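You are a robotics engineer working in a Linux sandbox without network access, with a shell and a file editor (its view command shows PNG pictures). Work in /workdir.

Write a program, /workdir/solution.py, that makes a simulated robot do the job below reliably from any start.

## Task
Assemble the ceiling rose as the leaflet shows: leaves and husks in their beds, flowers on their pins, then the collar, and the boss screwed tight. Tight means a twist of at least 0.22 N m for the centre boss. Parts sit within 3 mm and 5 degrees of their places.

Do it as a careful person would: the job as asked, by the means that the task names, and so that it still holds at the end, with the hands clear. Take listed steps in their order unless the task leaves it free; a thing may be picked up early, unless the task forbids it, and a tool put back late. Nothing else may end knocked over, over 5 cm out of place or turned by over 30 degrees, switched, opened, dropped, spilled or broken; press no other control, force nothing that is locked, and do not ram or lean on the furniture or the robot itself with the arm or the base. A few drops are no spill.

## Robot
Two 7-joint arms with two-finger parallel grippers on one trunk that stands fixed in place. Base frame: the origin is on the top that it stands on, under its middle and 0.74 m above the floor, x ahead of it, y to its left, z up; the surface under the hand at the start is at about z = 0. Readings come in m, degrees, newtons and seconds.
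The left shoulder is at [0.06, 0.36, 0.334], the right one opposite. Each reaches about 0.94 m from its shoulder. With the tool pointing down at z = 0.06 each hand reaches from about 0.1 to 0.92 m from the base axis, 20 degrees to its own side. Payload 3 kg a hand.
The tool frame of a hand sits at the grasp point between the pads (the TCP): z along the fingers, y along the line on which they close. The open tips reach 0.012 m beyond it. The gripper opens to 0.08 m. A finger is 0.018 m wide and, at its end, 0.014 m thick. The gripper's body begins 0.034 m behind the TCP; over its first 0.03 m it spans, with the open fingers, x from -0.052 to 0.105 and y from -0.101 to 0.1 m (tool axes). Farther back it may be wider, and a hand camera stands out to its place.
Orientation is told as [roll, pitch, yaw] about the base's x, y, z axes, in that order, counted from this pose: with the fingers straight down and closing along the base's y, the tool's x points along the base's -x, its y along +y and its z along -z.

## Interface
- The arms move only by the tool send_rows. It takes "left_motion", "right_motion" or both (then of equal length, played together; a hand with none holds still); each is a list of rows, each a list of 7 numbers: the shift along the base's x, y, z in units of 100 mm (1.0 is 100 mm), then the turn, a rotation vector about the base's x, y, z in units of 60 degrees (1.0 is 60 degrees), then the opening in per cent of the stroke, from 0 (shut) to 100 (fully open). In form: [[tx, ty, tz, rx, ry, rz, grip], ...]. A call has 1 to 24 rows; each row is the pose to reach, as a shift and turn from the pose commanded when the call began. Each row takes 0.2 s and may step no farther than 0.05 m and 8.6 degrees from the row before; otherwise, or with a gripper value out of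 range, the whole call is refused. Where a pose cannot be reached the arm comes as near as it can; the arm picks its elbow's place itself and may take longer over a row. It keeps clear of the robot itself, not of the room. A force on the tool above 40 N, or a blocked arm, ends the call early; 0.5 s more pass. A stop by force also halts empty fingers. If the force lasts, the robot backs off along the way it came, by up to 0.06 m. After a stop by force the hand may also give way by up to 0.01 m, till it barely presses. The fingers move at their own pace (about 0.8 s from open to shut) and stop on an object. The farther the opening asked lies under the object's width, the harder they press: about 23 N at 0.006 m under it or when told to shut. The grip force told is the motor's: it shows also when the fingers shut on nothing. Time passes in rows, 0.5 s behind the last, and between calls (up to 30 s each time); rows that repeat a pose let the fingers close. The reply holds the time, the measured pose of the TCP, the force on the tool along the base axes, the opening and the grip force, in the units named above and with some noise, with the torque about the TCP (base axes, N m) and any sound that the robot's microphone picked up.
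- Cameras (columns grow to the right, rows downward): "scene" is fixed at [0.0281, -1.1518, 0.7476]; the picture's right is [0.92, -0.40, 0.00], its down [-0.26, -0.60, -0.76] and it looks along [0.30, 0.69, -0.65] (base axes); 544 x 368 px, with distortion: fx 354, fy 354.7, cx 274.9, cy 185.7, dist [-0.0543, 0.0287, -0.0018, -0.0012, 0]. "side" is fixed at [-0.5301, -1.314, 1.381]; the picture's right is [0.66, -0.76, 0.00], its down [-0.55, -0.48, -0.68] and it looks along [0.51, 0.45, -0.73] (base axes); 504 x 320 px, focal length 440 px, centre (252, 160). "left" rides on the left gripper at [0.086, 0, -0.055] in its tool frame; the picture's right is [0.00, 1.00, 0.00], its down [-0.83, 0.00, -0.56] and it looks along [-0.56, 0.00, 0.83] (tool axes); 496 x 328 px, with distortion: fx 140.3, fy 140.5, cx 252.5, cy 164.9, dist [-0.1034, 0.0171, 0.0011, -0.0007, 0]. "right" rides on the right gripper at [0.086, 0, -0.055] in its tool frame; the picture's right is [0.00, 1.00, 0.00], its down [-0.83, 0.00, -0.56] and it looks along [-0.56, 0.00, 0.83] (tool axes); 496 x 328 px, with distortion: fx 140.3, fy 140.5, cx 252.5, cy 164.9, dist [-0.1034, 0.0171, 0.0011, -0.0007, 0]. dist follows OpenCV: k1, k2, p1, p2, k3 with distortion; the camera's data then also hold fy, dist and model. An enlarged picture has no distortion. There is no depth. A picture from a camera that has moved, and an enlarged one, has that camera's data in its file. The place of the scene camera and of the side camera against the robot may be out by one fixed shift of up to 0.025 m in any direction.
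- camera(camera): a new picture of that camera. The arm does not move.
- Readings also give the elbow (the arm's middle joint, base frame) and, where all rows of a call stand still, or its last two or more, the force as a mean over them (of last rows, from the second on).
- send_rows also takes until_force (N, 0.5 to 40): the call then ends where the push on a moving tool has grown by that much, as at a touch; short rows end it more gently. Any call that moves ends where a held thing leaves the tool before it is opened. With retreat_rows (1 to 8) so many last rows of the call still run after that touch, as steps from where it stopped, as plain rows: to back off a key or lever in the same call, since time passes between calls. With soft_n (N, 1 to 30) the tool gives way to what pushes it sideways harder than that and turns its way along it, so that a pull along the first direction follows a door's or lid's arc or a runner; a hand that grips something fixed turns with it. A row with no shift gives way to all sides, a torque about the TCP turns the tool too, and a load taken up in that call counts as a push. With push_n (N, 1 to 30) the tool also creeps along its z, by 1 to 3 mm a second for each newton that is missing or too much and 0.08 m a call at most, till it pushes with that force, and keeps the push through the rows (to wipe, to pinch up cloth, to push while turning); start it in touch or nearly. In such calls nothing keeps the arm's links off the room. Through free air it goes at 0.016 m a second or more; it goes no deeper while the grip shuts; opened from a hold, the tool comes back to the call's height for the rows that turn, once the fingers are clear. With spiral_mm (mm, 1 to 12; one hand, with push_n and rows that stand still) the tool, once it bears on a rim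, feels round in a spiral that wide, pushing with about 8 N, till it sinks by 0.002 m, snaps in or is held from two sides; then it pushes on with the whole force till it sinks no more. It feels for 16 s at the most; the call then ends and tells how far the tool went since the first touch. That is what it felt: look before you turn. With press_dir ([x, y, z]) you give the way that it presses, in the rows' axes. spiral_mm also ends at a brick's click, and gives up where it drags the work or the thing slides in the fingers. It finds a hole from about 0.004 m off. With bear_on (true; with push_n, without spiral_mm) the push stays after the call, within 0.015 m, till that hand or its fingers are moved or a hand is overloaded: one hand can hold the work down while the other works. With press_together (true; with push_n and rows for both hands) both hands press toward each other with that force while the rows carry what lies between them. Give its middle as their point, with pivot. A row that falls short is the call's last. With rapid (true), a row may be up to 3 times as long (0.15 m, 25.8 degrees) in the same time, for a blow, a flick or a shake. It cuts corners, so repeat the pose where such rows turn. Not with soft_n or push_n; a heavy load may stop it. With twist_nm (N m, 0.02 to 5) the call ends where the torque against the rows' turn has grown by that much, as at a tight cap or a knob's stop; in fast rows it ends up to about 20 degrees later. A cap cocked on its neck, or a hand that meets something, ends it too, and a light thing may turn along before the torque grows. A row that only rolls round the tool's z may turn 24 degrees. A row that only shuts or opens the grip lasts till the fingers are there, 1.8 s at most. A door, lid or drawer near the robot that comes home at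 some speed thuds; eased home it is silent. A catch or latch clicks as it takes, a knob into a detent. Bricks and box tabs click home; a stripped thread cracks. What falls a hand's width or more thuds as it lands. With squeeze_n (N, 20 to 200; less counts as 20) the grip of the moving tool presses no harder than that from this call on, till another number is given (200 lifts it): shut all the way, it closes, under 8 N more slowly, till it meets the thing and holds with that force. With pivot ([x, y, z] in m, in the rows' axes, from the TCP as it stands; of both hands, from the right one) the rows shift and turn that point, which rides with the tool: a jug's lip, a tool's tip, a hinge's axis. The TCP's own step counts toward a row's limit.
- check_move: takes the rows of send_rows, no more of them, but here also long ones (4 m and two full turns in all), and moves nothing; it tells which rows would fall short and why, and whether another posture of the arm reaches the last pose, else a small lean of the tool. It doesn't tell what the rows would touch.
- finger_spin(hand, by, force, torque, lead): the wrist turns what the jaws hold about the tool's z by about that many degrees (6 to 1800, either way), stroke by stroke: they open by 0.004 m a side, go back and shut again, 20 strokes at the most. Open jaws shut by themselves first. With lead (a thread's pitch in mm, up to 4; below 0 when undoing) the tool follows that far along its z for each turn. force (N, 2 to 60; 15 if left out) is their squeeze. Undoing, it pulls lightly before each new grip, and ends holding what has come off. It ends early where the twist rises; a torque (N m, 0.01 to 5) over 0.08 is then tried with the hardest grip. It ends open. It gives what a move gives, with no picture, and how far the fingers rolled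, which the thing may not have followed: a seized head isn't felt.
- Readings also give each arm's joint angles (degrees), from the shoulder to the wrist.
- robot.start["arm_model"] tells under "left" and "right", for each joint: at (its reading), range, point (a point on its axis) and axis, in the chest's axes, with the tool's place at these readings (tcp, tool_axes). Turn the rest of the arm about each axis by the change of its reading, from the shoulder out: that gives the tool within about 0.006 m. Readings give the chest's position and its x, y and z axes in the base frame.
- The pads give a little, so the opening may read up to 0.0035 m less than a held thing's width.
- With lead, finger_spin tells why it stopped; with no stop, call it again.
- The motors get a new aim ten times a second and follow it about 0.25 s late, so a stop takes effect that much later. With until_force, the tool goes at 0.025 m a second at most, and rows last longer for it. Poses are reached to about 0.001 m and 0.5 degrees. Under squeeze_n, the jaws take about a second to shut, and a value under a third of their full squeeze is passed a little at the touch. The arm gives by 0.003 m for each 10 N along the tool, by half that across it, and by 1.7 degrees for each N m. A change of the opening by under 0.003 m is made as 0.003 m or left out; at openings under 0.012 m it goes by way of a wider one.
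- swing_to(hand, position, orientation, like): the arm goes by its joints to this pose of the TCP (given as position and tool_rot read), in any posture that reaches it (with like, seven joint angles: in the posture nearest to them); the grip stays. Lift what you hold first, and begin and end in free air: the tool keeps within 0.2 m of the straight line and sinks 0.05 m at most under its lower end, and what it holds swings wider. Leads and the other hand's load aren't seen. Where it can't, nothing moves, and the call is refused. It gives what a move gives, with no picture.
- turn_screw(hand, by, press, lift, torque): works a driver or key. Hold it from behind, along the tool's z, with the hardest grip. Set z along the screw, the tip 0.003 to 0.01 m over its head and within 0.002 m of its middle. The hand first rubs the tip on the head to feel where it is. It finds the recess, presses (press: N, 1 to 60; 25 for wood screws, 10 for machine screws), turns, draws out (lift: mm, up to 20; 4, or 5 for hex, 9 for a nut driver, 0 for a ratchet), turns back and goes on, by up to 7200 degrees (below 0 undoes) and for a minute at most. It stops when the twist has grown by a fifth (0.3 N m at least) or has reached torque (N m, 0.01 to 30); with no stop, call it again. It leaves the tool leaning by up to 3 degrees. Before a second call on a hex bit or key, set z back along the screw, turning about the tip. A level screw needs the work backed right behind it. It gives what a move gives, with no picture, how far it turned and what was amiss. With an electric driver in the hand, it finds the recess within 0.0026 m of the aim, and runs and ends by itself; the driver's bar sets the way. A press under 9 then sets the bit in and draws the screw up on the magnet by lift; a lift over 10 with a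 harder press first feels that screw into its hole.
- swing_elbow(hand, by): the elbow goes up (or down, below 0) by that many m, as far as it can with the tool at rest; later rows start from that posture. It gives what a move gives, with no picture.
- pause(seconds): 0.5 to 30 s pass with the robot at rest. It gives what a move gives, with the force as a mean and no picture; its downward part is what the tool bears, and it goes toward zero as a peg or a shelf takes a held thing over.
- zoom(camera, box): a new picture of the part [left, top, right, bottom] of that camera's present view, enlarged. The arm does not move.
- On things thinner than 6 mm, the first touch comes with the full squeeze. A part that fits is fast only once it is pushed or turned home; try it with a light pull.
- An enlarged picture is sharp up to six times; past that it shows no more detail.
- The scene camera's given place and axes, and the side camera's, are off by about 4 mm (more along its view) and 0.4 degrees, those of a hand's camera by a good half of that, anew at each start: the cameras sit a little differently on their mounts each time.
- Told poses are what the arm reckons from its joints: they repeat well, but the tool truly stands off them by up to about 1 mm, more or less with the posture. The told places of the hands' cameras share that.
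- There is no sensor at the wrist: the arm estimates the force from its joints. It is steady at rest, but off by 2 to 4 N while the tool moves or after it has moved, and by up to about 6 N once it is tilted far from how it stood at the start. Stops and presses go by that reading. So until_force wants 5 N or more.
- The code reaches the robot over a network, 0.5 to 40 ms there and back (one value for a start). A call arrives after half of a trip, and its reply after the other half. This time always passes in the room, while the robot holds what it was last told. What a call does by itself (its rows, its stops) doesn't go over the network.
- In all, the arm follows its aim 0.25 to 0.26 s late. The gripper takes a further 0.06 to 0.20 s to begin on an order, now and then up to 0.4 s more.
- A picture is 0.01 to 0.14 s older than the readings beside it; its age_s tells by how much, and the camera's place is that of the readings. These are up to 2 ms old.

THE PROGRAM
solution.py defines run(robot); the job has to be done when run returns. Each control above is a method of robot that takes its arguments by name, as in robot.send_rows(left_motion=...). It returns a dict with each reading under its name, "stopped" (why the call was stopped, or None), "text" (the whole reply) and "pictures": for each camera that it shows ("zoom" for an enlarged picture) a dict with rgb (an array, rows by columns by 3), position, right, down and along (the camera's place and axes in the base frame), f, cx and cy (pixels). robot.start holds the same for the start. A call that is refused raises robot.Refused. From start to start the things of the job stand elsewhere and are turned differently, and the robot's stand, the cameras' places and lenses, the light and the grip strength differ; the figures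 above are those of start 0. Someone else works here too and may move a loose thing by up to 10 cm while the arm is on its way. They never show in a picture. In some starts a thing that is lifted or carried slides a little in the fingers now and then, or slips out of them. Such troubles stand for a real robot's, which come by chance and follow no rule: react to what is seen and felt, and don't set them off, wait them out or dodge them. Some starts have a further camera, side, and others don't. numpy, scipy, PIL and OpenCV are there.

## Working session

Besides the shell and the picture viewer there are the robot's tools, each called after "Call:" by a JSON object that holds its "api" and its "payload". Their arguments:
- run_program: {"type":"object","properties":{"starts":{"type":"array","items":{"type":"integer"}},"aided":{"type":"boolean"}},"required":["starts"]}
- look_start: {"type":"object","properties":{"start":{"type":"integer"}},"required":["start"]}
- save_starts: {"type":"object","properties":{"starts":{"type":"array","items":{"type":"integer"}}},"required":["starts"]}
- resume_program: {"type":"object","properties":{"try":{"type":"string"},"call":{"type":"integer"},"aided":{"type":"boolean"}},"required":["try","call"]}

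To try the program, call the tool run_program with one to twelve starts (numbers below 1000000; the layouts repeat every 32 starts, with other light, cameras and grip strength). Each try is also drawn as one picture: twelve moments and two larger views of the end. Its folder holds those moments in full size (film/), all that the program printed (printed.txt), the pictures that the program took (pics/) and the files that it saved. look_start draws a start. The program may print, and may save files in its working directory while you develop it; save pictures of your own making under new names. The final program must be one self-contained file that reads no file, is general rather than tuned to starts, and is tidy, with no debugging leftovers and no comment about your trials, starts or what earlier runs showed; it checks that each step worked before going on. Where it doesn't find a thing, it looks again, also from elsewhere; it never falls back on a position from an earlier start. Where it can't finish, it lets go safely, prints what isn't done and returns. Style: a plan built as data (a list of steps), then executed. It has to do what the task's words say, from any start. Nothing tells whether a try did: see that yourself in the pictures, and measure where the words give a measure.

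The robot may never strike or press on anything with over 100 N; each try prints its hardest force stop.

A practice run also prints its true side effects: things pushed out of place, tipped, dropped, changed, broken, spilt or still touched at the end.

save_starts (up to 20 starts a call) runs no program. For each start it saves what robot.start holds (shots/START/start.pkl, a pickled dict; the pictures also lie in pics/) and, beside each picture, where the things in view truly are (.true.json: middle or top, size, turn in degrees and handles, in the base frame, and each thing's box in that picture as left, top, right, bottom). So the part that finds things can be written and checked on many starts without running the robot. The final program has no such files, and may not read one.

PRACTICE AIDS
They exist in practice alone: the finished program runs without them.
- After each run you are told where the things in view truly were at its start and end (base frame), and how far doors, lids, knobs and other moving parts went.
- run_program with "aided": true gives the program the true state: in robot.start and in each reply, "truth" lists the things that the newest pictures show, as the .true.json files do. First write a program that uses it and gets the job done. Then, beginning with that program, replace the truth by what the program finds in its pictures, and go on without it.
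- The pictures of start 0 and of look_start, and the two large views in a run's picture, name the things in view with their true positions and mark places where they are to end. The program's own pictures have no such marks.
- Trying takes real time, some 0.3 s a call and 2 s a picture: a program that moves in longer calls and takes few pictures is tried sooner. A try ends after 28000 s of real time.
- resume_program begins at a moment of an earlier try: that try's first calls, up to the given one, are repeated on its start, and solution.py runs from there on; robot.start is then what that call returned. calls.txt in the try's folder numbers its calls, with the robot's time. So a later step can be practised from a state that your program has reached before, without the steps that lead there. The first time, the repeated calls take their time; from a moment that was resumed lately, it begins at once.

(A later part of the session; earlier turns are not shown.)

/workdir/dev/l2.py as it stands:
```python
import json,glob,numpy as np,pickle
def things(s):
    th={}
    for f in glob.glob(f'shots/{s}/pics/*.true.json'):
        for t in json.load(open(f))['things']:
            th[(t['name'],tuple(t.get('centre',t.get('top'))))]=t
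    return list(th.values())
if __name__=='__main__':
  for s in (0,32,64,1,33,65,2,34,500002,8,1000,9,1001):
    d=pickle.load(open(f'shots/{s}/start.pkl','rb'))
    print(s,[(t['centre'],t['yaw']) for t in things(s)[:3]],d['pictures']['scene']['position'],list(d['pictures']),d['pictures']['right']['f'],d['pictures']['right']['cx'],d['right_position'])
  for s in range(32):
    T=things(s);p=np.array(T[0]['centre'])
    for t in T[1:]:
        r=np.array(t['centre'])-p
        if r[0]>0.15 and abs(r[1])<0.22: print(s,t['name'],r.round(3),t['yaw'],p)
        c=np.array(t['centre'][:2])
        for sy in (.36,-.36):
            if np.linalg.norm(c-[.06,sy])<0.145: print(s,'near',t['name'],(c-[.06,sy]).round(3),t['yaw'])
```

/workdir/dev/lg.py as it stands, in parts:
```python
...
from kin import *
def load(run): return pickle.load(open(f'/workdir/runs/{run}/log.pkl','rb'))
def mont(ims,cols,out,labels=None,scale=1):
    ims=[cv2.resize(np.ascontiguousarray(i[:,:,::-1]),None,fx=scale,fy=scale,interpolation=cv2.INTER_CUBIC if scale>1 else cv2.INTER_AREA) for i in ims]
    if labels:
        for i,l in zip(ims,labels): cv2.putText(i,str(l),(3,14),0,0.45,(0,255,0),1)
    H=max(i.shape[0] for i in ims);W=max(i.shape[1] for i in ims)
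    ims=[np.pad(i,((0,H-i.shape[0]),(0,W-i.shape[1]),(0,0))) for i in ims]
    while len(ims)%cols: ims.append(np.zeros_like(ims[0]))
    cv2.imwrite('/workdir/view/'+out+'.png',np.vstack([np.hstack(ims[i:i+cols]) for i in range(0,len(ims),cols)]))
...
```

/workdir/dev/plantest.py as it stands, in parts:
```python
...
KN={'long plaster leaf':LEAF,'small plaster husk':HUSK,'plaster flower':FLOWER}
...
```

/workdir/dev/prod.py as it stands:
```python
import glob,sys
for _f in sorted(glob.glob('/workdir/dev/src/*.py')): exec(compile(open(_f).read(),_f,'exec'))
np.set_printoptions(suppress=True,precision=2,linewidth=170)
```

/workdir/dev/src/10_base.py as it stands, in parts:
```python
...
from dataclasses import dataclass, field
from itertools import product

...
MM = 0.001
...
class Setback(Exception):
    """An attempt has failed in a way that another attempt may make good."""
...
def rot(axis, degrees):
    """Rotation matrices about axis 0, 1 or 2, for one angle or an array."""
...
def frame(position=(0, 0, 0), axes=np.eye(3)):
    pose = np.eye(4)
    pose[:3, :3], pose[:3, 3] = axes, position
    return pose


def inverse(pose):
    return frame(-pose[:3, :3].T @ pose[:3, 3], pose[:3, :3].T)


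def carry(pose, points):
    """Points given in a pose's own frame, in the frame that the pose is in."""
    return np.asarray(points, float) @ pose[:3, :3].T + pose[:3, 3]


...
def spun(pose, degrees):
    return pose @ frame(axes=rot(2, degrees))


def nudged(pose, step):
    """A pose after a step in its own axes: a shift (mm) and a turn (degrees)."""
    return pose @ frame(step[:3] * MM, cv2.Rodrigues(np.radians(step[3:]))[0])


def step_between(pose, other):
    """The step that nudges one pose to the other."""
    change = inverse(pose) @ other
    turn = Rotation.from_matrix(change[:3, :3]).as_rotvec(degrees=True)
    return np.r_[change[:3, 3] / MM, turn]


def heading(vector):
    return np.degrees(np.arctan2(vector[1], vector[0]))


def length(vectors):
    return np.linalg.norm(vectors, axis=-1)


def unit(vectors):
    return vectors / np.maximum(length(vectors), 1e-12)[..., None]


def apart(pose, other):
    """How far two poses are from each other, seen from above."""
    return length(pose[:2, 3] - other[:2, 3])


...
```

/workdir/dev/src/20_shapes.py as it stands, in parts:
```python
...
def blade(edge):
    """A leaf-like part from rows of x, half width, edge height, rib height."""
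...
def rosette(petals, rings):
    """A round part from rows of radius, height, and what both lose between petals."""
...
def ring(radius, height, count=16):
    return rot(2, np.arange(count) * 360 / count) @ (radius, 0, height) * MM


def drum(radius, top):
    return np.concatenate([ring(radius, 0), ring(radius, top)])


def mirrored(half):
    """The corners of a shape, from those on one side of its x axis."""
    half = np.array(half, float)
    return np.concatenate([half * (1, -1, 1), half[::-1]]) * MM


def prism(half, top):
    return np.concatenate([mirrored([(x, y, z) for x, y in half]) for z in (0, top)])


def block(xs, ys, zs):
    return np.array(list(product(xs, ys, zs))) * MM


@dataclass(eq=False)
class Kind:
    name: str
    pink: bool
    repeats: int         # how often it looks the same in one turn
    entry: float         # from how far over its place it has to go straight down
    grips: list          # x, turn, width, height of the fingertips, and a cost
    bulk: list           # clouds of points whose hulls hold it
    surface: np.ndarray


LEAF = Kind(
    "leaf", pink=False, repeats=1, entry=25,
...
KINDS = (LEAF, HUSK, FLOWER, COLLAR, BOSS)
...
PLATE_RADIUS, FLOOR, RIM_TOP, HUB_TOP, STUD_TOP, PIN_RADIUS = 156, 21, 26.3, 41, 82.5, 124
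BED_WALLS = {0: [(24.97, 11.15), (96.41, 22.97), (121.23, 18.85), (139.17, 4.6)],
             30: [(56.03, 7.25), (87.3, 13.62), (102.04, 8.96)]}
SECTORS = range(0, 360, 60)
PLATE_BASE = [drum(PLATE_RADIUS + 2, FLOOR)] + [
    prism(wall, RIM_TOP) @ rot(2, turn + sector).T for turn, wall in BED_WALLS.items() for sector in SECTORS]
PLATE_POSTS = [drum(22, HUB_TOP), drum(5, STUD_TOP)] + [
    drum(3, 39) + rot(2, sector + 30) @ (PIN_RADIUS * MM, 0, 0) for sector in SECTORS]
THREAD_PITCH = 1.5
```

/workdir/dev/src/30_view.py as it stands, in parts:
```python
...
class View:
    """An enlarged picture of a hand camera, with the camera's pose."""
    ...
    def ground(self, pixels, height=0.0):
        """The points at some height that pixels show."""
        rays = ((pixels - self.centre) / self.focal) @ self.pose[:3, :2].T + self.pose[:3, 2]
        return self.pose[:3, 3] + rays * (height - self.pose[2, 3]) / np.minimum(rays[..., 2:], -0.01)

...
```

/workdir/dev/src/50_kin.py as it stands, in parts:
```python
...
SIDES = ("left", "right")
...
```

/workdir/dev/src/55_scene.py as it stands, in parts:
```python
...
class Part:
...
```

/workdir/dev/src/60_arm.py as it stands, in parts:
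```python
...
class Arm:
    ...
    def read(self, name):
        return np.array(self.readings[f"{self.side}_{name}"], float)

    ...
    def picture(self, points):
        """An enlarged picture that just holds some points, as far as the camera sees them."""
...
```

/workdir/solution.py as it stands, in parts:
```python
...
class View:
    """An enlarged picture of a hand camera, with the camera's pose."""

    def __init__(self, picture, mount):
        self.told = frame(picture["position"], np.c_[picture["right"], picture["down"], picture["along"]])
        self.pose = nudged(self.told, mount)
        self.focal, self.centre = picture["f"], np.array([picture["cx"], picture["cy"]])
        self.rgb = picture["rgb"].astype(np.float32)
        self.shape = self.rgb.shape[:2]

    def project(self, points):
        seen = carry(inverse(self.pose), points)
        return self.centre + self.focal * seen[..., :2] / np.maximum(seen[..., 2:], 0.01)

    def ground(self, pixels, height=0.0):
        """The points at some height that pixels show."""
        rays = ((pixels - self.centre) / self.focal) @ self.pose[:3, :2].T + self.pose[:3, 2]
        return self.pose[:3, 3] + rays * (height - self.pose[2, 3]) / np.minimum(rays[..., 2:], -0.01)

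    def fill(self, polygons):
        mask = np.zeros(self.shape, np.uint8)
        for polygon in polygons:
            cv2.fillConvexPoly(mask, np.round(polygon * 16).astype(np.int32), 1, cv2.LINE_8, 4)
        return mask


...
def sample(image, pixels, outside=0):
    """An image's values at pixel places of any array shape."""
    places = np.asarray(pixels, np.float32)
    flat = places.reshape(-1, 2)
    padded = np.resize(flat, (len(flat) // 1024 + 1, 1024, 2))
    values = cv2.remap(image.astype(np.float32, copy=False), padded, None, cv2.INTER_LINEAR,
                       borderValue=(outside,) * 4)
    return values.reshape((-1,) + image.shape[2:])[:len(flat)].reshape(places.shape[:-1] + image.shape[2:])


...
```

View /workdir/view/a.png

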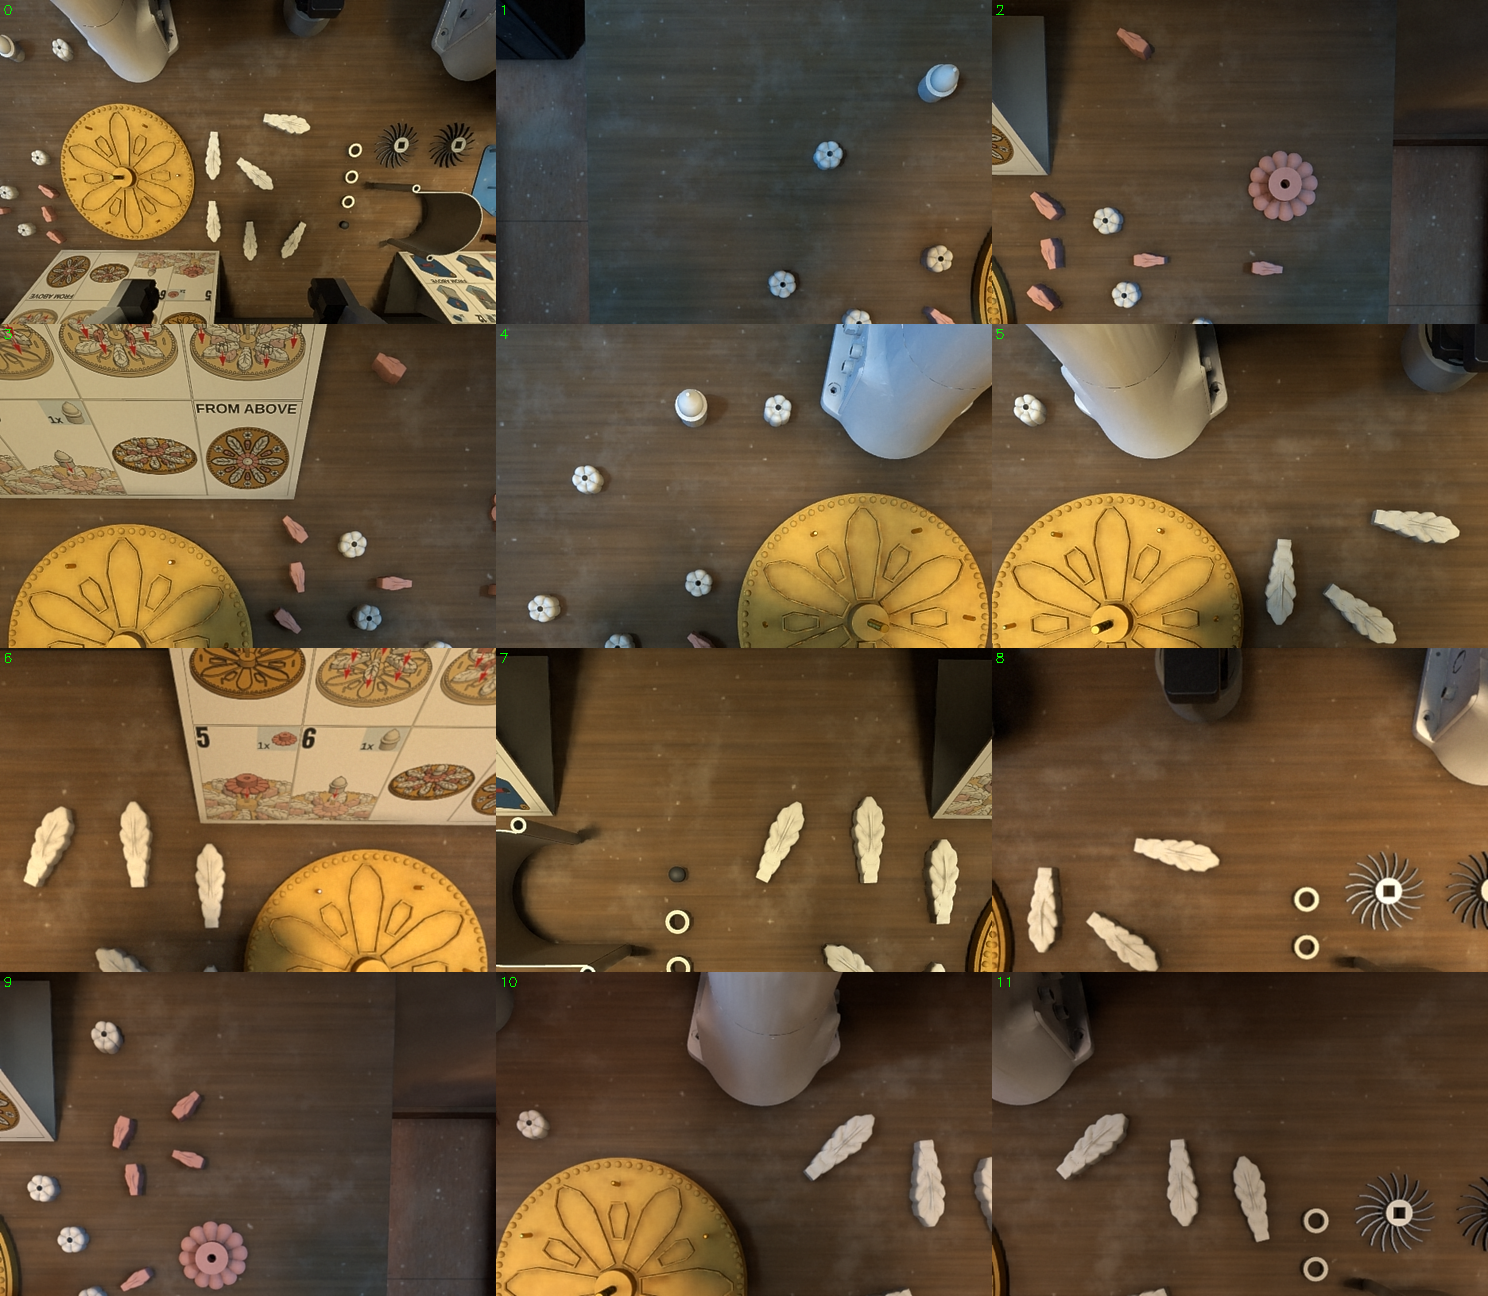

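```bash
cd /workdir/dev && cat > dv.py <<'E'
from prod import *
import pickle
from lg import mont
def load(run): return pickle.load(open(f'/workdir/runs/{run}/log.pkl','rb'))
def mkview(e,mount=np.zeros(6)):
    T=e[2];return View(dict(position=T[:3,3],right=T[:3,0],down=T[:3,1],along=T[:3,2],f=e[3],cx=e[4][0],cy=e[4][1],rgb=e[5]),mount)
def grey(a,lo,hi): return np.repeat(np.clip((a-lo)/(hi-lo)*255,0,255).astype(np.uint8)[...,None],3,2)
def dots(im,px,col=(0,255,0)):
    for u,v in np.round(px).astype(int):
        if 0<=u<im.shape[1] and 0<=v<im.shape[0]: im[v,u]=col
    return im
E
python - <<'E'
from dv import *
L=load('008_start0');M=load('008_start8')
v=mkview(L[2]);print('start0 wall',v.ground(np.array([440.,145]),-.74),'foot',v.ground(np.array([57.,175])),'wedge back',v.ground(np.array([52.,16])),'table end',v.ground(np.array([400.,150])))
v=mkview(M[2]);print('start8 wall',v.ground(np.array([440.,147]),-.74),'foot',v.ground(np.array([55.,169])),'wedge back',v.ground(np.array([50.,9])))
v=mkview(L[3]);print(v.ground(np.array([296.,174])),v.ground(np.array([0.,173])));v=mkview(L[6]);print(v.ground(np.array([200.,175])),v.ground(np.array([495.,177])))
ims=[]
for e in (L[1],L[3],L[7],M[2]):
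    l=np.log(cv2.GaussianBlur(e[5].astype(np.float32),(0,0),.8)+2);m=l@[1,-1.67,.67];m-=np.median(m)
    b=l[...,2];b=b-cv2.morphologyEx(cv2.GaussianBlur(b,(0,0),2),cv2.MORPH_OPEN,np.ones((45,45)))
    ims+=[e[5],grey(m,-.5,.5),grey(b,0,1.5)]
mont(ims,3,'a',scale=.9)
E
```

```text
start0 wall [ 0.74 -1.5  -0.74] foot [ 0.52 -0.61  0.  ] wedge back [ 0.72 -0.61  0.  ] table end [ 0.55 -1.05  0.  ]
start8 wall [ 0.73 -0.91 -0.74] foot [ 0.53 -0.02  0.  ] wedge back [ 0.72 -0.02  0.  ]
[ 0.52 -0.61  0.  ] [ 0.53 -0.23  0.  ]
[ 0.52 -0.19  0.  ] [ 0.52 -0.57  0.  ]
```

View /workdir/view/a.png

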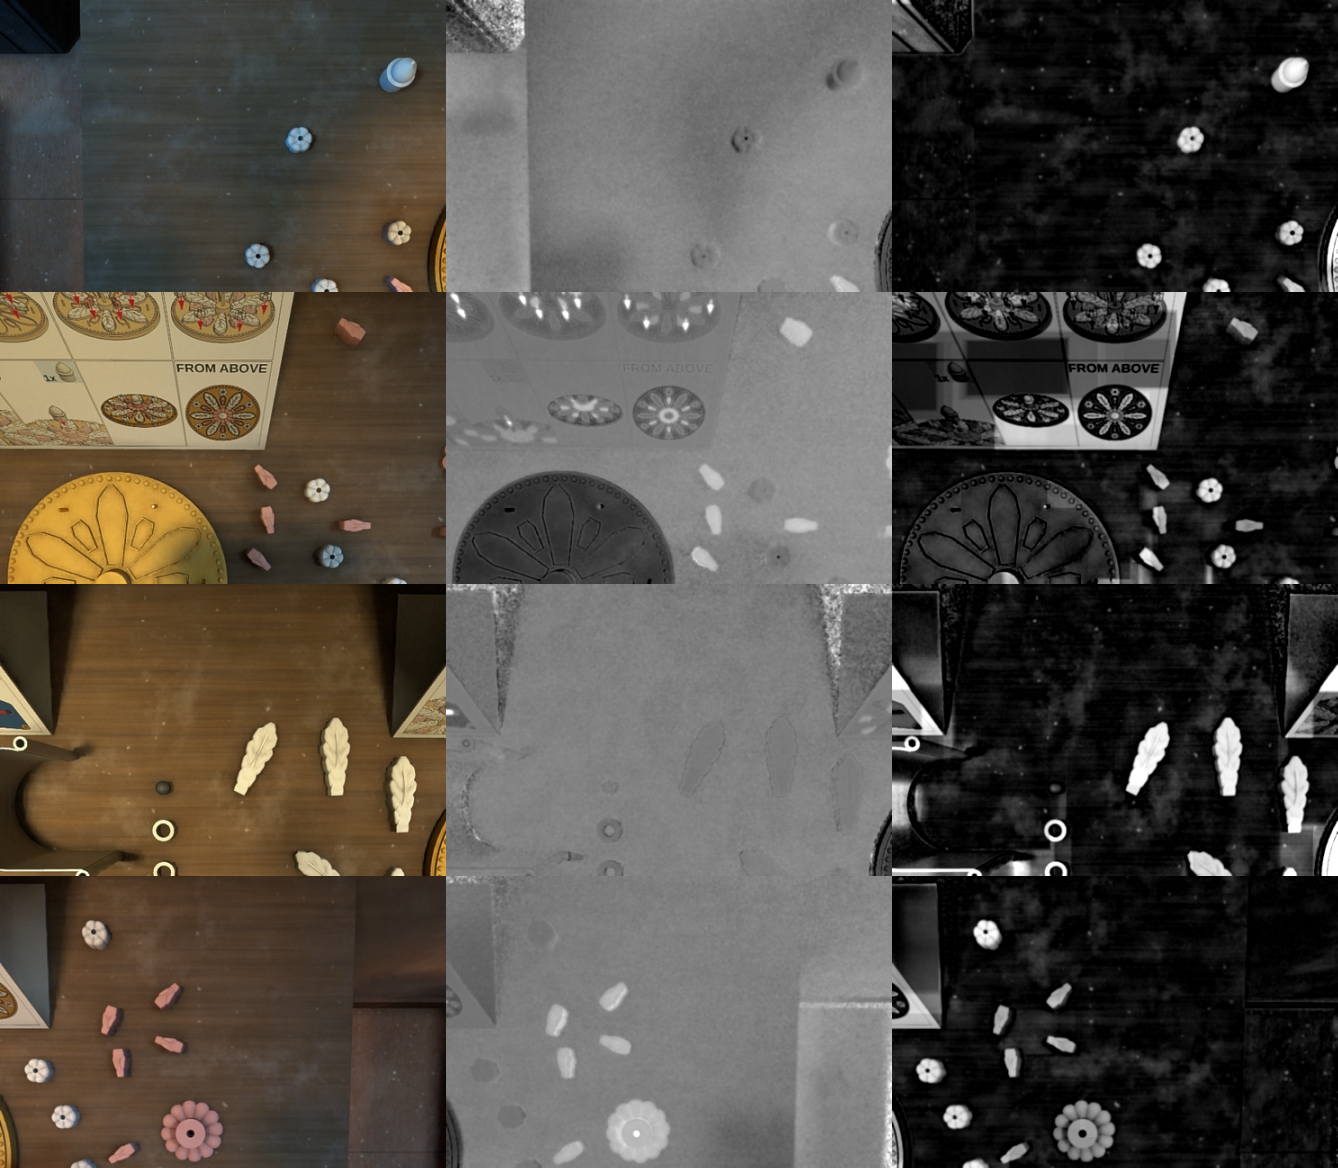

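```bash
cd /workdir/dev/src && python - <<'E'
s=open('20_shapes.py').read()
s=s.replace('''@dataclass(eq=False)
class Kind:''','''def crease(corners, spacing=1.5):
    """Points and directions along a closed line that is bright on its left and dark on its right."""
    return np.array([(point, unit(end - start)) for start, end in zip(corners, np.roll(corners, -1, axis=0))
                     for point in np.linspace(start, end, int(length(end - start) / MM / spacing) + 3)[1:-1]])


@dataclass(eq=False)
class Kind:''')
s=s.replace('''    surface: np.ndarray
''','''    surface: np.ndarray
    creases: list        # lines where its lit top meets a side or a hole
''')
a=s.index("LEAF = Kind(");b=s.index("KINDS =")
s=s[:a]+'''LEAF_SURFACE = blade([
    (-53, 8, 13.7, 14), (-46, 8.6, 13.7, 15), (-42, 8.2, 13.7, 17), (-36, 10.8, 13.7, 18.5),
    (-26, 12.2, 13.7, 18), (-21.5, 10.9, 13.7, 18.3), (-14, 14.4, 13.7, 19.8), (-4.5, 15.6, 13.7, 19),
    (0, 13.8, 13.7, 19.6), (6, 17.6, 13.7, 20.4), (15, 18.9, 13.7, 19.4), (21, 14.9, 13.7, 19.7),
    (26.5, 16.8, 13.7, 20), (38, 14.7, 13.7, 17), (42.5, 9.4, 13.7, 17), (47, 7.7, 13.7, 16),
    (53, 3.1, 13.5, 13.5)])
HUSK_SURFACE = blade([
    (-19, 4, 18.5, 18.5), (-13, 5, 18.7, 20.3), (-9.5, 4.9, 18.7, 21.3), (-3, 7.3, 18.7, 22.3),
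    (6, 8.8, 18.7, 21.8), (9.5, 7.5, 18.7, 21.7), (13, 7.6, 18.7, 21.6), (19, 5.9, 18.5, 18.5)])
FLOWER_SURFACE = rosette(6, [
    (0, 0, 0, 0), (17, 0, 2.2, 0), (17, 4, 2.2, 0), (17, 9, 2.2, 0), (16.9, 12.5, 2.2, 0.6),
    (15.6, 15.2, 1.4, 2.6), (13.9, 16.6, 1.5, 2.9), (8, 17.3, 1, 2), (0, 15.6, 0, 0)])
COLLAR_SURFACE = rosette(12, [
    (0, 0, 0, 0), (43.8, 0, 5.4, 0), (43.8, 5.7, 5.4, 0), (40, 7, 6, 2), (20, 7, 0, 2),
    (20, 13, 0, 0), (20, 19, 0, 0), (20, 26, 0, 0), (0, 26, 0, 0)])
BOSS_SURFACE = rosette(0, [(radius, height, 0, 0) for radius, height in (
    (0, 0), (17, 0), (17, 6), (17, 12), (17, 18.5), (19, 18.5), (19, 23), (15, 23), (15, 27),
    (14.5, 31.5), (10.9, 39.2), (4, 45), (2.2, 48.8), (0, 48.8))])

LEAF = Kind("leaf", pink=False, repeats=1, entry=25,
            grips=[(x, turn, width, 7, cost) for x, width, cost in ((12, 38, 0), (30, 36, 5), (-15, 32, 5))
                   for turn in (0, 180)],
            bulk=[prism([(-53, 8), (14.4, 19), (38, 15), (53, 3)], 19)],
            surface=LEAF_SURFACE, creases=[crease(LEAF_SURFACE[4])])
HUSK = Kind("husk", pink=True, repeats=1, entry=25,
            grips=[(13, turn, 19, 7, 0) for turn in (0, 180)] + [(0, turn, 38, 7, 5) for turn in (90, 270)],
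            bulk=[prism([(-19, 4), (8, 9.5), (19, 6)], 22)],
            surface=HUSK_SURFACE, creases=[crease(HUSK_SURFACE[4])])
FLOWER = Kind("flower", pink=False, repeats=6, entry=27,
              grips=[(0, turn, 33, tips, cost) for tips, cost in ((3.5, 0), (7, 1)) for turn in range(0, 360, 60)],
              bulk=[drum(17, 17)],
              surface=FLOWER_SURFACE, creases=[crease(ring(3.65, 15.5, 48)[::-1])])
COLLAR = Kind("collar", pink=True, repeats=12, entry=50,
              grips=[(0, turn, 40, 10, 0) for turn in range(0, 360, 30)],
              bulk=[drum(44, 7), drum(20, 26)],
              surface=COLLAR_SURFACE, creases=[crease(ring(5.75, 26, 48)[::-1])])
BOSS = Kind("boss", pink=False, repeats=12, entry=25,
            grips=[(0, turn, 36, 8, 0) for turn in range(0, 360, 30)],
            bulk=[drum(19, 23), drum(15, 49)],
            surface=BOSS_SURFACE, creases=[])
'''+s[b:]
s=s.replace("THREAD_PITCH = 1.5\n",'''BED_FEET = np.concatenate([crease(mirrored([(x, y, FLOOR) for x, y in wall]) @ rot(2, turn + sector).T, 4)
                           for turn, wall in BED_WALLS.items() for sector in SECTORS])
THREAD_PITCH = 1.5

# The leaflet's frame is in the middle of its foot. It leans on a stand in front of the wall.
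LEAFLET = mirrored([(0, 210, 2), (148, 210, 259)])
BACKDROP = [np.concatenate([LEAFLET, block((0, 200), (-210, 210), (0,))]),
            block((205, 900), (-2000, 2000), (0, 1500))]
''')
open('20_shapes.py','w').write(s)
E
cat > 30_view.py <<'E'
# ------------------------------------------------------------------ pictures

class View:
    """An enlarged picture of a hand camera, with the camera's pose.

    Its tint is a mix of colours that light and shadow hardly change. It is high
    on pink plaster and low on gold, with wood and white plaster between them.
    """

    def __init__(self, picture, mount):
        self.told = frame(picture["position"], np.c_[picture["right"], picture["down"], picture["along"]])
        self.pose = nudged(self.told, mount)
        self.focal, self.centre = picture["f"], np.array([picture["cx"], picture["cy"]])
        rgb = cv2.GaussianBlur(picture["rgb"].astype(np.float32), (0, 0), 0.7) + 3
        self.shape = rgb.shape[:2]
        self.light, self.blue = np.log(rgb.sum(axis=2)), np.log(rgb[..., 2])
        self.tint = np.log(rgb) @ np.float32([1, -1.67, 0.67])
        self.hidden = np.zeros(self.shape, np.uint8)

    def project(self, points):
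        seen = carry(inverse(self.pose), points)
        return self.centre + self.focal * seen[..., :2] / np.maximum(seen[..., 2:], 0.01)

    def ground(self, pixels, height=0.0):
        """The points at some height that pixels show."""
        rays = ((pixels - self.centre) / self.focal) @ self.pose[:3, :2].T + self.pose[:3, 2]
        return self.pose[:3, 3] + rays * (height - self.pose[2, 3]) / np.minimum(rays[..., 2:], -0.01)

    def pixel_size(self, point):
        """How many mm a pixel spans at a point."""
        return max(carry(inverse(self.pose), point)[2], 0.05) / self.focal / MM

    def fill(self, polygons):
        mask = np.zeros(self.shape, np.uint8)
        for polygon in polygons:
            cv2.fillConvexPoly(mask, np.round(polygon * 16).astype(np.int32), 1, cv2.LINE_8, 4)
        return mask

    def cover(self, clouds):
        """The mask of the hulls of some clouds of points."""
        return self.fill(cv2.convexHull(np.float32(self.project(points))) for points in clouds)

    def drops(self, blur):
        """How steeply light and tint fall along u and v, such that a plain edge gives about 1."""
        layers = cv2.GaussianBlur(np.dstack([self.light / 0.3, self.tint / 0.15]), (0, 0), blur)
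        return -2.5 * np.hypot(blur, 1) * np.dstack(np.gradient(layers, axis=(1, 0)))


def sample(image, pixels, outside=0):
    """An image's values at pixel places of any array shape."""
    places = np.asarray(pixels, np.float32)
    flat = places.reshape(-1, 2)
    padded = np.resize(flat, (len(flat) // 1024 + 1, 1024, 2))
    values = cv2.remap(image.astype(np.float32, copy=False), padded, None, cv2.INTER_LINEAR,
                       borderValue=(outside,) * 4)
    return values.reshape((-1,) + image.shape[2:])[:len(flat)].reshape(places.shape[:-1] + image.shape[2:])


def morph(image, operation, pixels):
    side = int(pixels / 2) * 2 + 1
    return cv2.morphologyEx(image, operation, cv2.getStructuringElement(cv2.MORPH_ELLIPSE, (side, side)))


# ------------------------------------------------ fitting shapes to pictures
# The edges that a thing should show are rows of x, y, z in its own frame, the
# edge's normal in the picture, and what falls along that normal.

LIGHT_FALLS, TINT_FALLS, ANY_CHANGE = range(3)


def edge_rows(points, runs, change):
    return np.c_[points, unit(runs[:, ::-1] * (-1, 1)), np.full(len(points), change)]


def crease_edges(view, pose, line):
    ends = view.project(carry(pose, [line[:, 0], line[:, 0] + line[:, 1] * MM]))
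    return edge_rows(line[:, 0], ends[1] - ends[0], LIGHT_FALLS)


def part_edges(kind, view, pose):
    """A part's outline, where its surface turns away from the camera, and its creases."""
    grid = view.project(carry(pose, kind.surface))
    ahead = np.roll(grid, -1, axis=1)
    quads = np.stack([grid[:-1], ahead[:-1], ahead[1:], grid[1:]], axis=2)
    a, b = quads[:, :, 2] - quads[:, :, 0], quads[:, :, 3] - quads[:, :, 1]
    facing = (a[..., 0] * b[..., 1] < a[..., 1] * b[..., 0]).astype(int)
    around, upward = facing[1:] - facing[:-1], np.roll(facing, 1, axis=1) - facing
    points = np.concatenate([(kind.surface + np.roll(kind.surface, -1, axis=1))[1:-1][around != 0],
                             (kind.surface[1:] + kind.surface[:-1])[upward != 0]]) / 2
    runs = np.concatenate([((ahead - grid)[1:-1] * around[..., None])[around != 0],
                           ((grid[1:] - grid[:-1]) * upward[..., None])[upward != 0]])
    edges = edge_rows(points, runs, TINT_FALLS if kind.pink else ANY_CHANGE)
    beyond = view.project(carry(pose, points)) + 2 * edges[:, 3:5]
    outer = sample(view.fill(quads[facing > 0]), beyond) < 0.5
    return np.concatenate([edges[outer]] + [crease_edges(view, pose, line) for line in kind.creases])


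def plate_edges(view, pose):
    """The tops and feet of the beds' walls that face the camera: those look dark."""
    sight = unit(carry(inverse(pose), view.pose[:3, 3]) - BED_FEET[:, 0])
    feet = BED_FEET[np.cross(sight, BED_FEET[:, 1])[:, 2] > 0.2]
    tops = feet + [(0, 0, (RIM_TOP - FLOOR) * MM), (0, 0, 0)]
    return crease_edges(view, pose, np.concatenate([tops, feet * [[1], [-1]]]))


def leaflet_edges(view, pose):
    return crease_edges(view, pose, LEAFLET_RIM)


def in_sight(view, model, pose):
    """The edges of a model that nothing hides, and their pixels."""
    edges = model(view, pose)
    pixels = view.project(carry(pose, edges[:, :3]))
    shown = sample(view.hidden, pixels, outside=1) < 0.5
    return edges[shown], pixels[shown]


def contrast(drops, edges, pixels):
    """How plainly the picture shows each edge at some pixels."""
    slopes = sample(drops, pixels)
    light, tint = np.moveaxis(slopes[..., :2] * edges[:, 3:4] + slopes[..., 2:] * edges[:, 4:5], -1, 0)
    return np.choose(edges[:, 5].astype(int), [light, tint, np.hypot(light, 0.6 * tint) - 0.2])


def trace(view, model, pose, reach):
    """Find a model's edges within reach (mm) of where they should be.

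    Gives the edges found, their pixels, and their share of those in sight.
    """
    edges, pixels = in_sight(view, model, pose)
    offsets = np.linspace(-1, 1, 41) * max(reach / view.pixel_size(pose[:3, 3]), 1.5)
    profiles = contrast(view.drops(0.7), edges, pixels + offsets[:, None, None] * edges[:, 3:5])
    peaks = profiles.argmax(axis=0)
    found = (peaks > 0) & (peaks < len(offsets) - 1) & (profiles.max(axis=0) > 0.35)
    pixels += offsets[peaks, None] * edges[:, 3:5]
    return edges[found], pixels[found], found.sum() / max(len(found), 30)


def misses(view, pose, edges, pixels):
    """How far (mm) the edges of a thing in some pose lie from their pixels."""
    offsets = view.project(carry(pose, edges[:, :3])) - pixels
    return (offsets * edges[:, 3:5]).sum(axis=1) * view.pixel_size(pose[:3, 3])


def least_misses(misses_after, step, slack, tolerance):
    """The step that leaves the least misses, with little heed to those beyond the tolerance.

    The slack tells how large each number of the step is expected to be.
    """
    stiffness = np.maximum(slack, 1e-3) ** -2.0
    for _ in range(4):
        miss = misses_after(step)
        rates = np.array([misses_after(step + probe) - miss for probe in 0.01 * np.eye(len(step))]) / 0.01
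        weights = 400 / (len(miss) + 20) / (1 + (miss / tolerance) ** 2)
        step = step - np.linalg.solve(rates * weights @ rates.T + np.diag(stiffness),
                                      rates @ (weights * miss) + stiffness * step)
    return step


def search(view, model, guesses, spread, grain):
    """The best of some poses, each shifted by up to spread along its own axes (mm)."""
    shifts = np.array(list(product(*[np.arange(-(span // grain), span // grain + 1) * grain for span in spread])))
    drops = view.drops(max(0.5 * grain / view.pixel_size(guesses[0][:3, 3]), 0.7))
    found = []
    for guess in guesses:
        edges = in_sight(view, model, guess)[0]
        plain = contrast(drops, edges, view.project(carry(guess, edges[:, :3] + shifts[:, None] * MM)))
        scores = (plain / (1 + abs(plain))).sum(axis=1) / max(len(edges), 30)
        found.append((scores.max(), guess @ frame(shifts[scores.argmax()] * MM)))
    return max(found, key=lambda entry: entry[0])[1]


def fit(view, model, pose, slack, expected=None, reaches=(2.5, 1.5, 0.8)):
    """Refine a pose. Also gives the share of the model's edges that the picture bears out."""
    expected = pose if expected is None else expected
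    step = step_between(expected, pose)
    for reach in reaches:
        edges, pixels, _ = trace(view, model, pose, reach)
        step = least_misses(lambda trial: misses(view, nudged(expected, trial), edges, pixels),
                            step, slack, reach / 3)
        pose = nudged(expected, step)
    return pose, trace(view, model, pose, reaches[-1])[2]


E
cat > 40_find.py <<'E'
# ------------------------------------------------------------ finding things

LYING_FLAT = (20, 20, 0, 0, 0, 20)    # the slack of a thing on the table


def patches(view, mask, height):
    """The borders of a mask's patches: in pixels, and seen from above at some height."""
    for border in cv2.findContours(mask, cv2.RETR_EXTERNAL, cv2.CHAIN_APPROX_NONE)[0]:
        yield border[:, 0], np.float32(view.ground(border[:, 0], height)[:, :2])


def spot_plate(view):
    """Roughly where the middle of the gold disc is, or None."""
    gold = (view.tint < np.percentile(view.tint, 65) - 0.2) & (view.light > np.percentile(view.light, 20))
    best, votes = None, 60
    for _, border in patches(view, morph(np.uint8(gold), cv2.MORPH_OPEN, 5), FLOOR * MM):
        inward = unit(np.roll(border, 8, axis=0) - np.roll(border, -8, axis=0))[:, ::-1] * (1, -1)
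        for middle in (border + inward * PLATE_RADIUS * MM)[::2]:
            on_rim = abs(length(border - middle) / MM - PLATE_RADIUS) < 7
            if on_rim.sum() > votes:
                rim = np.float64(border[on_rim])
                circle = np.linalg.lstsq(np.c_[2 * rim, np.ones(len(rim))], length(rim) ** 2, rcond=None)[0]
                best, votes = np.r_[circle[:2], 0], on_rim.sum()
    return best


def find_plate(view, guess, spread, turn):
    """The plate's pose within spread (mm) and turn of a guess, or None."""
    guesses = [spun(guess, angle) for angle in np.arange(-turn, turn + 0.5)]
    pose = search(view, plate_edges, guesses, (spread, spread, 0), 1.5)
    pose, share = fit(view, plate_edges, pose, (20, 20, 0.5, 0, 0, 20), reaches=(1.5, 1, 0.8))
    return pose if share > 0.55 else None


def find_leaflet(view, plate):
    """The pose of the leaflet, which stands behind the plate, or None."""
    guess = frame(plate[:3, 3] * (1, 1, 0) + (0.23, 0, 0))
    pose = search(view, leaflet_edges, [guess], (72, 72, 0), 8)
    pose, share = fit(view, leaflet_edges, pose, LYING_FLAT, reaches=(12, 8, 4))
    return pose if share > 0.55 else None


def true_mount(views, plate):
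    """The step from a camera's told pose to its true one, from its views of the plate.

    Gives that step and the plate's pose.
    """
    sightings = []
    for view in views:
        pose = find_plate(view, plate, 9, 2)
        if pose is not None:
            pose = fit(view, plate_edges, pose, (9, 9, 4, 0.5, 0.5, 9), reaches=(1.5, 1, 0.8))[0]
            sightings.append((view, trace(view, plate_edges, pose, 0.8)[:2]))
    if len(sightings) < 3:
        raise Setback("too few views of the plate to check a camera's mount")

    def misses_after(step):
        pose = nudged(plate, step[6:])
        return np.concatenate([misses(view, view.pose @ inverse(nudged(view.told, step[:6])) @ pose, *seen)
                               for view, seen in sightings])

    step = np.zeros(12)
    for tolerance in (9, 1, 0.3):
        step = least_misses(misses_after, step, (5, 5, 5, 0.5, 0.5, 0.5) + LYING_FLAT, tolerance)
    return step[:6], nudged(plate, step[6:])


def identify(view, border, pink):
    """The part that a patch on the table is, or None."""
    middle, size, angle = cv2.minAreaRect(border / MM)
    angle += 90 * (size[1] > size[0])
    best, best_share = None, 0.55
    for kind in KINDS:
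        extent = np.ptp(kind.surface, axis=(0, 1)) / MM
        excess = np.sort(size)[::-1] - extent[:2]
        if kind.pink != pink or excess.min() < -9 or excess.max() > 0.7 * extent[2] + 5:
            continue
        turns = (-8, 0, 8, 172, 180, 188) if kind.repeats == 1 else np.arange(6) * 60 / kind.repeats
        guesses = [frame(np.r_[middle, 0] * MM, rot(2, angle + turn)) for turn in turns]
        model = partial(part_edges, kind)
        pose, share = fit(view, model, search(view, model, guesses, (9, 9, 0), 1.5), LYING_FLAT)
        if share > best_share:
            best, best_share = Part(kind, pose), share
    return best


def find_parts(view):
    """The parts that lie on the table in full view."""
    size = view.pixel_size(view.ground(np.array(view.shape[::-1]) / 2))
    free = view.hidden == 0
    if not free.any():
        return []
    wood = cv2.morphologyEx(cv2.GaussianBlur(view.blue, (0, 0), 2 / size), cv2.MORPH_OPEN,
                            np.ones((int(55 / size),) * 2))
    pink = cv2.GaussianBlur(view.tint, (0, 0), 0.7 / size) > np.median(view.tint[free]) + 0.14
    white = (view.blue > wood + 0.7) & ~pink
    inside = np.pad(np.ones(np.subtract(view.shape, 4), bool), 2)
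    parts = []
    for mask, is_pink in ((pink, True), (white, False)):
        for pixels, border in patches(view, morph(np.uint8(mask & free), cv2.MORPH_OPEN, 6 / size), 0.012):
            if inside[pixels[:, 1], pixels[:, 0]].all():
                parts.append(identify(view, border, is_pink))
    return [part for part in parts if part]


E
sed -i 's/^from itertools import product/from functools import partial\nfrom itertools import product/; /^from scipy.optimize/d' 10_base.py
sed -i 's/^BACKDROP = /LEAFLET_RIM = crease(LEAFLET, 5)\nBACKDROP = /' 20_shapes.py
cd ..; cat > t1.py <<'E'
from dv import *
import time,os
from plantest import things,KN
for run in sys.argv[1:]:
    L=load(run);T=things(int(run.split('start')[1])%32);P=lambda t:frame((*t['centre'][:2],0),rot(2,t['yaw']))
    plate=P([t for t in T if 'backplate' in t['name']][0]);true=[Part(KN[t['name']],P(t)) for t in T if t['name'] in KN]
    t0=time.time();print('spot',(spot_plate(mkview(L[0]))-plate[:3,3])/MM,time.time()-t0)
    mounts={}
    for side in SIDES:
        V=[mkview(e) for e in L if e[0]=='calib' and e[1]==side]
        for v in V:
            v.hidden=v.cover([carry(plate,p) for p in PLATE_POSTS]);t0=time.time()
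            p=find_plate(v,spun(plate,17),9,30);print(side,None if p is None else (step_between(plate,p),trace(v,plate_edges,p,.8)[2]),time.time()-t0)
        try: mounts[side],p=true_mount(V,plate);print(mounts[side],step_between(plate,p))
        except Setback: mounts[side]=np.zeros(6)
    lf=None
    for e in (L[3],L[6]):
        v=mkview(e,mounts[e[1]]);lf=find_leaflet(v,plate);print('leaflet',(lf[:3,3]-plate[:3,3])/MM,heading(lf[:,0]),trace(v,leaflet_edges,lf,4)[2])
    for e in L[1:9]:
        v=mkview(e,mounts[e[1]]);v.hidden=v.cover([carry(plate,PLATE_BASE[0]),carry(lf,BACKDROP[0])]);t0=time.time()
        for p in find_parts(v):
            t=min(true,key=lambda t:apart(t.pose,p.pose));sh=trace(v,partial(part_edges,p.kind),p.pose,.8)[2]
            if apart(t.pose,p.pose)<.02: d=step_between(t.pose,p.pose);n=360/p.kind.repeats;print(p.kind.name if p.kind is t.kind else 'WRONG',f'{d[0]:.1f},{d[1]:.1f},{(d[5]+n/2)%n-n/2:.0f} {sh:.2f}',end='; ')
            else: print(p.kind.name.upper(),p.pose[:2,3].round(3),f'{sh:.2f}',end='; ')
        print(f'{time.time()-t0:.1f}s')
E
export OMP_NUM_THREADS=1 OPENBLAS_NUM_THREADS=1; python t1.py 008_start8 008_start0
```

```text
spot [ 0.19 -5.36  0.  ] 0.0185391902923584
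left (array([-2.38, -0.29,  0.18, -0.  ,  0.  ,  0.01]), np.float64(0.9805825242718447)) 0.3933892250061035
left (array([-1.54, -1.81,  0.23, -0.  ,  0.  , -0.01]), np.float64(0.993421052631579)) 0.3688528537750244
left (array([ 0.64, -1.23,  0.25, -0.  ,  0.  ,  0.13]), np.float64(0.9508196721311475)) 0.39598846435546875
left (array([-0.45,  0.44,  0.26,  0.  , -0.  ,  0.14]), np.float64(0.9344262295081968)) 0.3966519832611084
[ 0.45 -1.13  3.04 -0.34  0.05  0.02] [-0.93 -0.71  0.    0.    0.    0.02]
right (array([-0.53, -1.48, -0.17,  0.  ,  0.  , -0.34]), np.float64(0.9837662337662337)) 0.3935565948486328
right (array([ 0.99, -0.7 , -0.07, -0.  ,  0.  , -0.39]), np.float64(0.993421052631579)) 0.4042391777038574
right (array([ 0.32,  0.76, -0.12, -0.  , -0.  , -0.36]), np.float64(0.9642857142857143)) 0.39287734031677246
right (array([-1.27,  0.21, -0.02,  0.  , -0.  , -0.38]), np.float64(0.9471947194719472)) 0.38790178298950195
[ 1.34 -1.77 -0.7  -0.34 -0.04 -0.07] [-0.1  -0.32  0.    0.    0.   -0.31]
leaflet [173.66  -0.59   0.  ] -0.39800750727179796 1.0
leaflet [171.15   1.98   0.  ] 0.035168804534507436 1.0
husk -0.3,0.2,-0 0.97; flower 0.7,-0.9,0 0.92; flower -0.6,-0.8,-1 1.00; BOSS [ 0.25 -0.31] 0.97; 0.5s
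husk -2.0,0.2,-0 0.78; husk -1.3,1.5,0 0.90; HUSK [ 0.5  -0.19] 0.83; husk -1.7,1.5,-0 0.96; husk 2.2,-0.5,-0 0.93; flower 1.8,-1.3,1 0.88; flower -1.8,0.8,0 0.83; flower 1.4,1.9,-2 0.94; 0.8s
husk -1.3,0.1,-0 0.94; COLLAR [ 0.38 -0.22] 0.88; husk -0.9,0.7,0 0.98; HUSK [ 0.5  -0.19] 0.96; husk -1.0,0.4,-1 0.99; husk 1.2,0.4,-0 0.94; flower 0.4,0.2,0 0.98; flower 0.4,0.3,-1 1.00; flower -0.5,1.4,-0 1.00; 0.8s
husk 0.3,-1.0,-0 0.85; flower -0.3,-0.9,0 0.88; flower -0.8,-0.0,-0 0.96; FLOWER [0.16 0.08] 1.00; 0.5s
leaf -1.1,0.5,0 1.00; leaf 0.9,0.0,0 0.97; FLOWER [0.16 0.08] 0.88; 0.3s
leaf -2.4,0.3,0 0.95; LEAF [0.51 0.5 ] 0.98; 0.2s
leaf -2.1,0.1,1 0.89; LEAF [0.51 0.5 ] 0.94; leaf -2.6,0.4,-1 0.98; 0.4s
BOSS [0.26 0.83] 0.61; leaf 0.4,-0.6,0 1.00; leaf -0.4,0.1,0 0.99; leaf 0.7,0.1,-0 0.93; 0.7s
spot [-2.58  0.16  0.  ] 0.014798641204833984
left (array([ 0.98,  1.9 , -0.17, -0.  ,  0.  , -0.03]), np.float64(0.9601328903654485)) 0.34679651260375977
right (array([ 0.72, -1.73, -0.11, -0.  ,  0.  ,  0.03]), np.float64(0.965034965034965)) 0.3658444881439209
right (array([-1.63,  0.19, -0.08,  0.  ,  0.  ,  0.04]), np.float64(0.889589905362776)) 0.3812124729156494
leaflet [190.75   1.41   0.  ] -0.3925370014584225 1.0
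leaflet [187.33   0.68   0.  ] -0.3652659687991503 1.0
flower -2.7,-1.2,0 0.90; flower 1.4,-3.8,0 0.79; flower -2.4,3.5,1 0.97; BOSS [ 0.07 -0.62] 0.95; 0.6s
husk 2.2,0.5,0 0.98; husk 1.2,-2.5,0 0.92; husk 1.8,-1.8,1 0.95; HUSK [ 0.42 -0.62] 1.00; husk -1.9,-0.4,0 0.99; COLLAR [ 0.51 -0.91] 0.65; husk -3.3,-0.4,1 1.00; FLOWER [ 0.37 -0.71] 0.82; flower -0.5,-2.2,1 0.92; 0.8s
husk 3.4,-1.0,1 0.89; husk 1.7,-3.6,1 0.94; HUSK [ 0.42 -0.61] 0.91; husk -3.2,0.4,-0 0.97; husk -4.4,0.6,1 0.99; FLOWER [ 0.37 -0.71] 0.90; flower -2.1,-2.1,-2 0.98; 0.6s
flower -1.6,-2.0,0 0.96; flower 2.0,-2.3,0 0.90; flower -2.7,2.0,1 0.98; flower 1.9,3.9,1 0.99; BOSS [ 0.07 -0.62] 0.97; 0.7s
leaf -3.6,1.4,0 0.95; leaf -2.0,-2.1,0 1.00; leaf -3.1,2.5,0 0.92; flower 0.4,4.0,-1 0.98; 0.5s
leaf -2.0,-0.7,0 1.00; LEAF [ 0.49 -0.  ] 1.00; leaf -2.7,-1.5,-0 0.93; 0.3s
leaf 2.7,1.9,0 0.88; LEAF [0.5 0. ] 1.00; leaf 3.0,1.8,1 0.98; 0.4s
FLOWER [0.27 0.23] 0.57; leaf 2.2,4.8,1 0.88; leaf 3.3,-2.0,0 1.00; 0.6s
```

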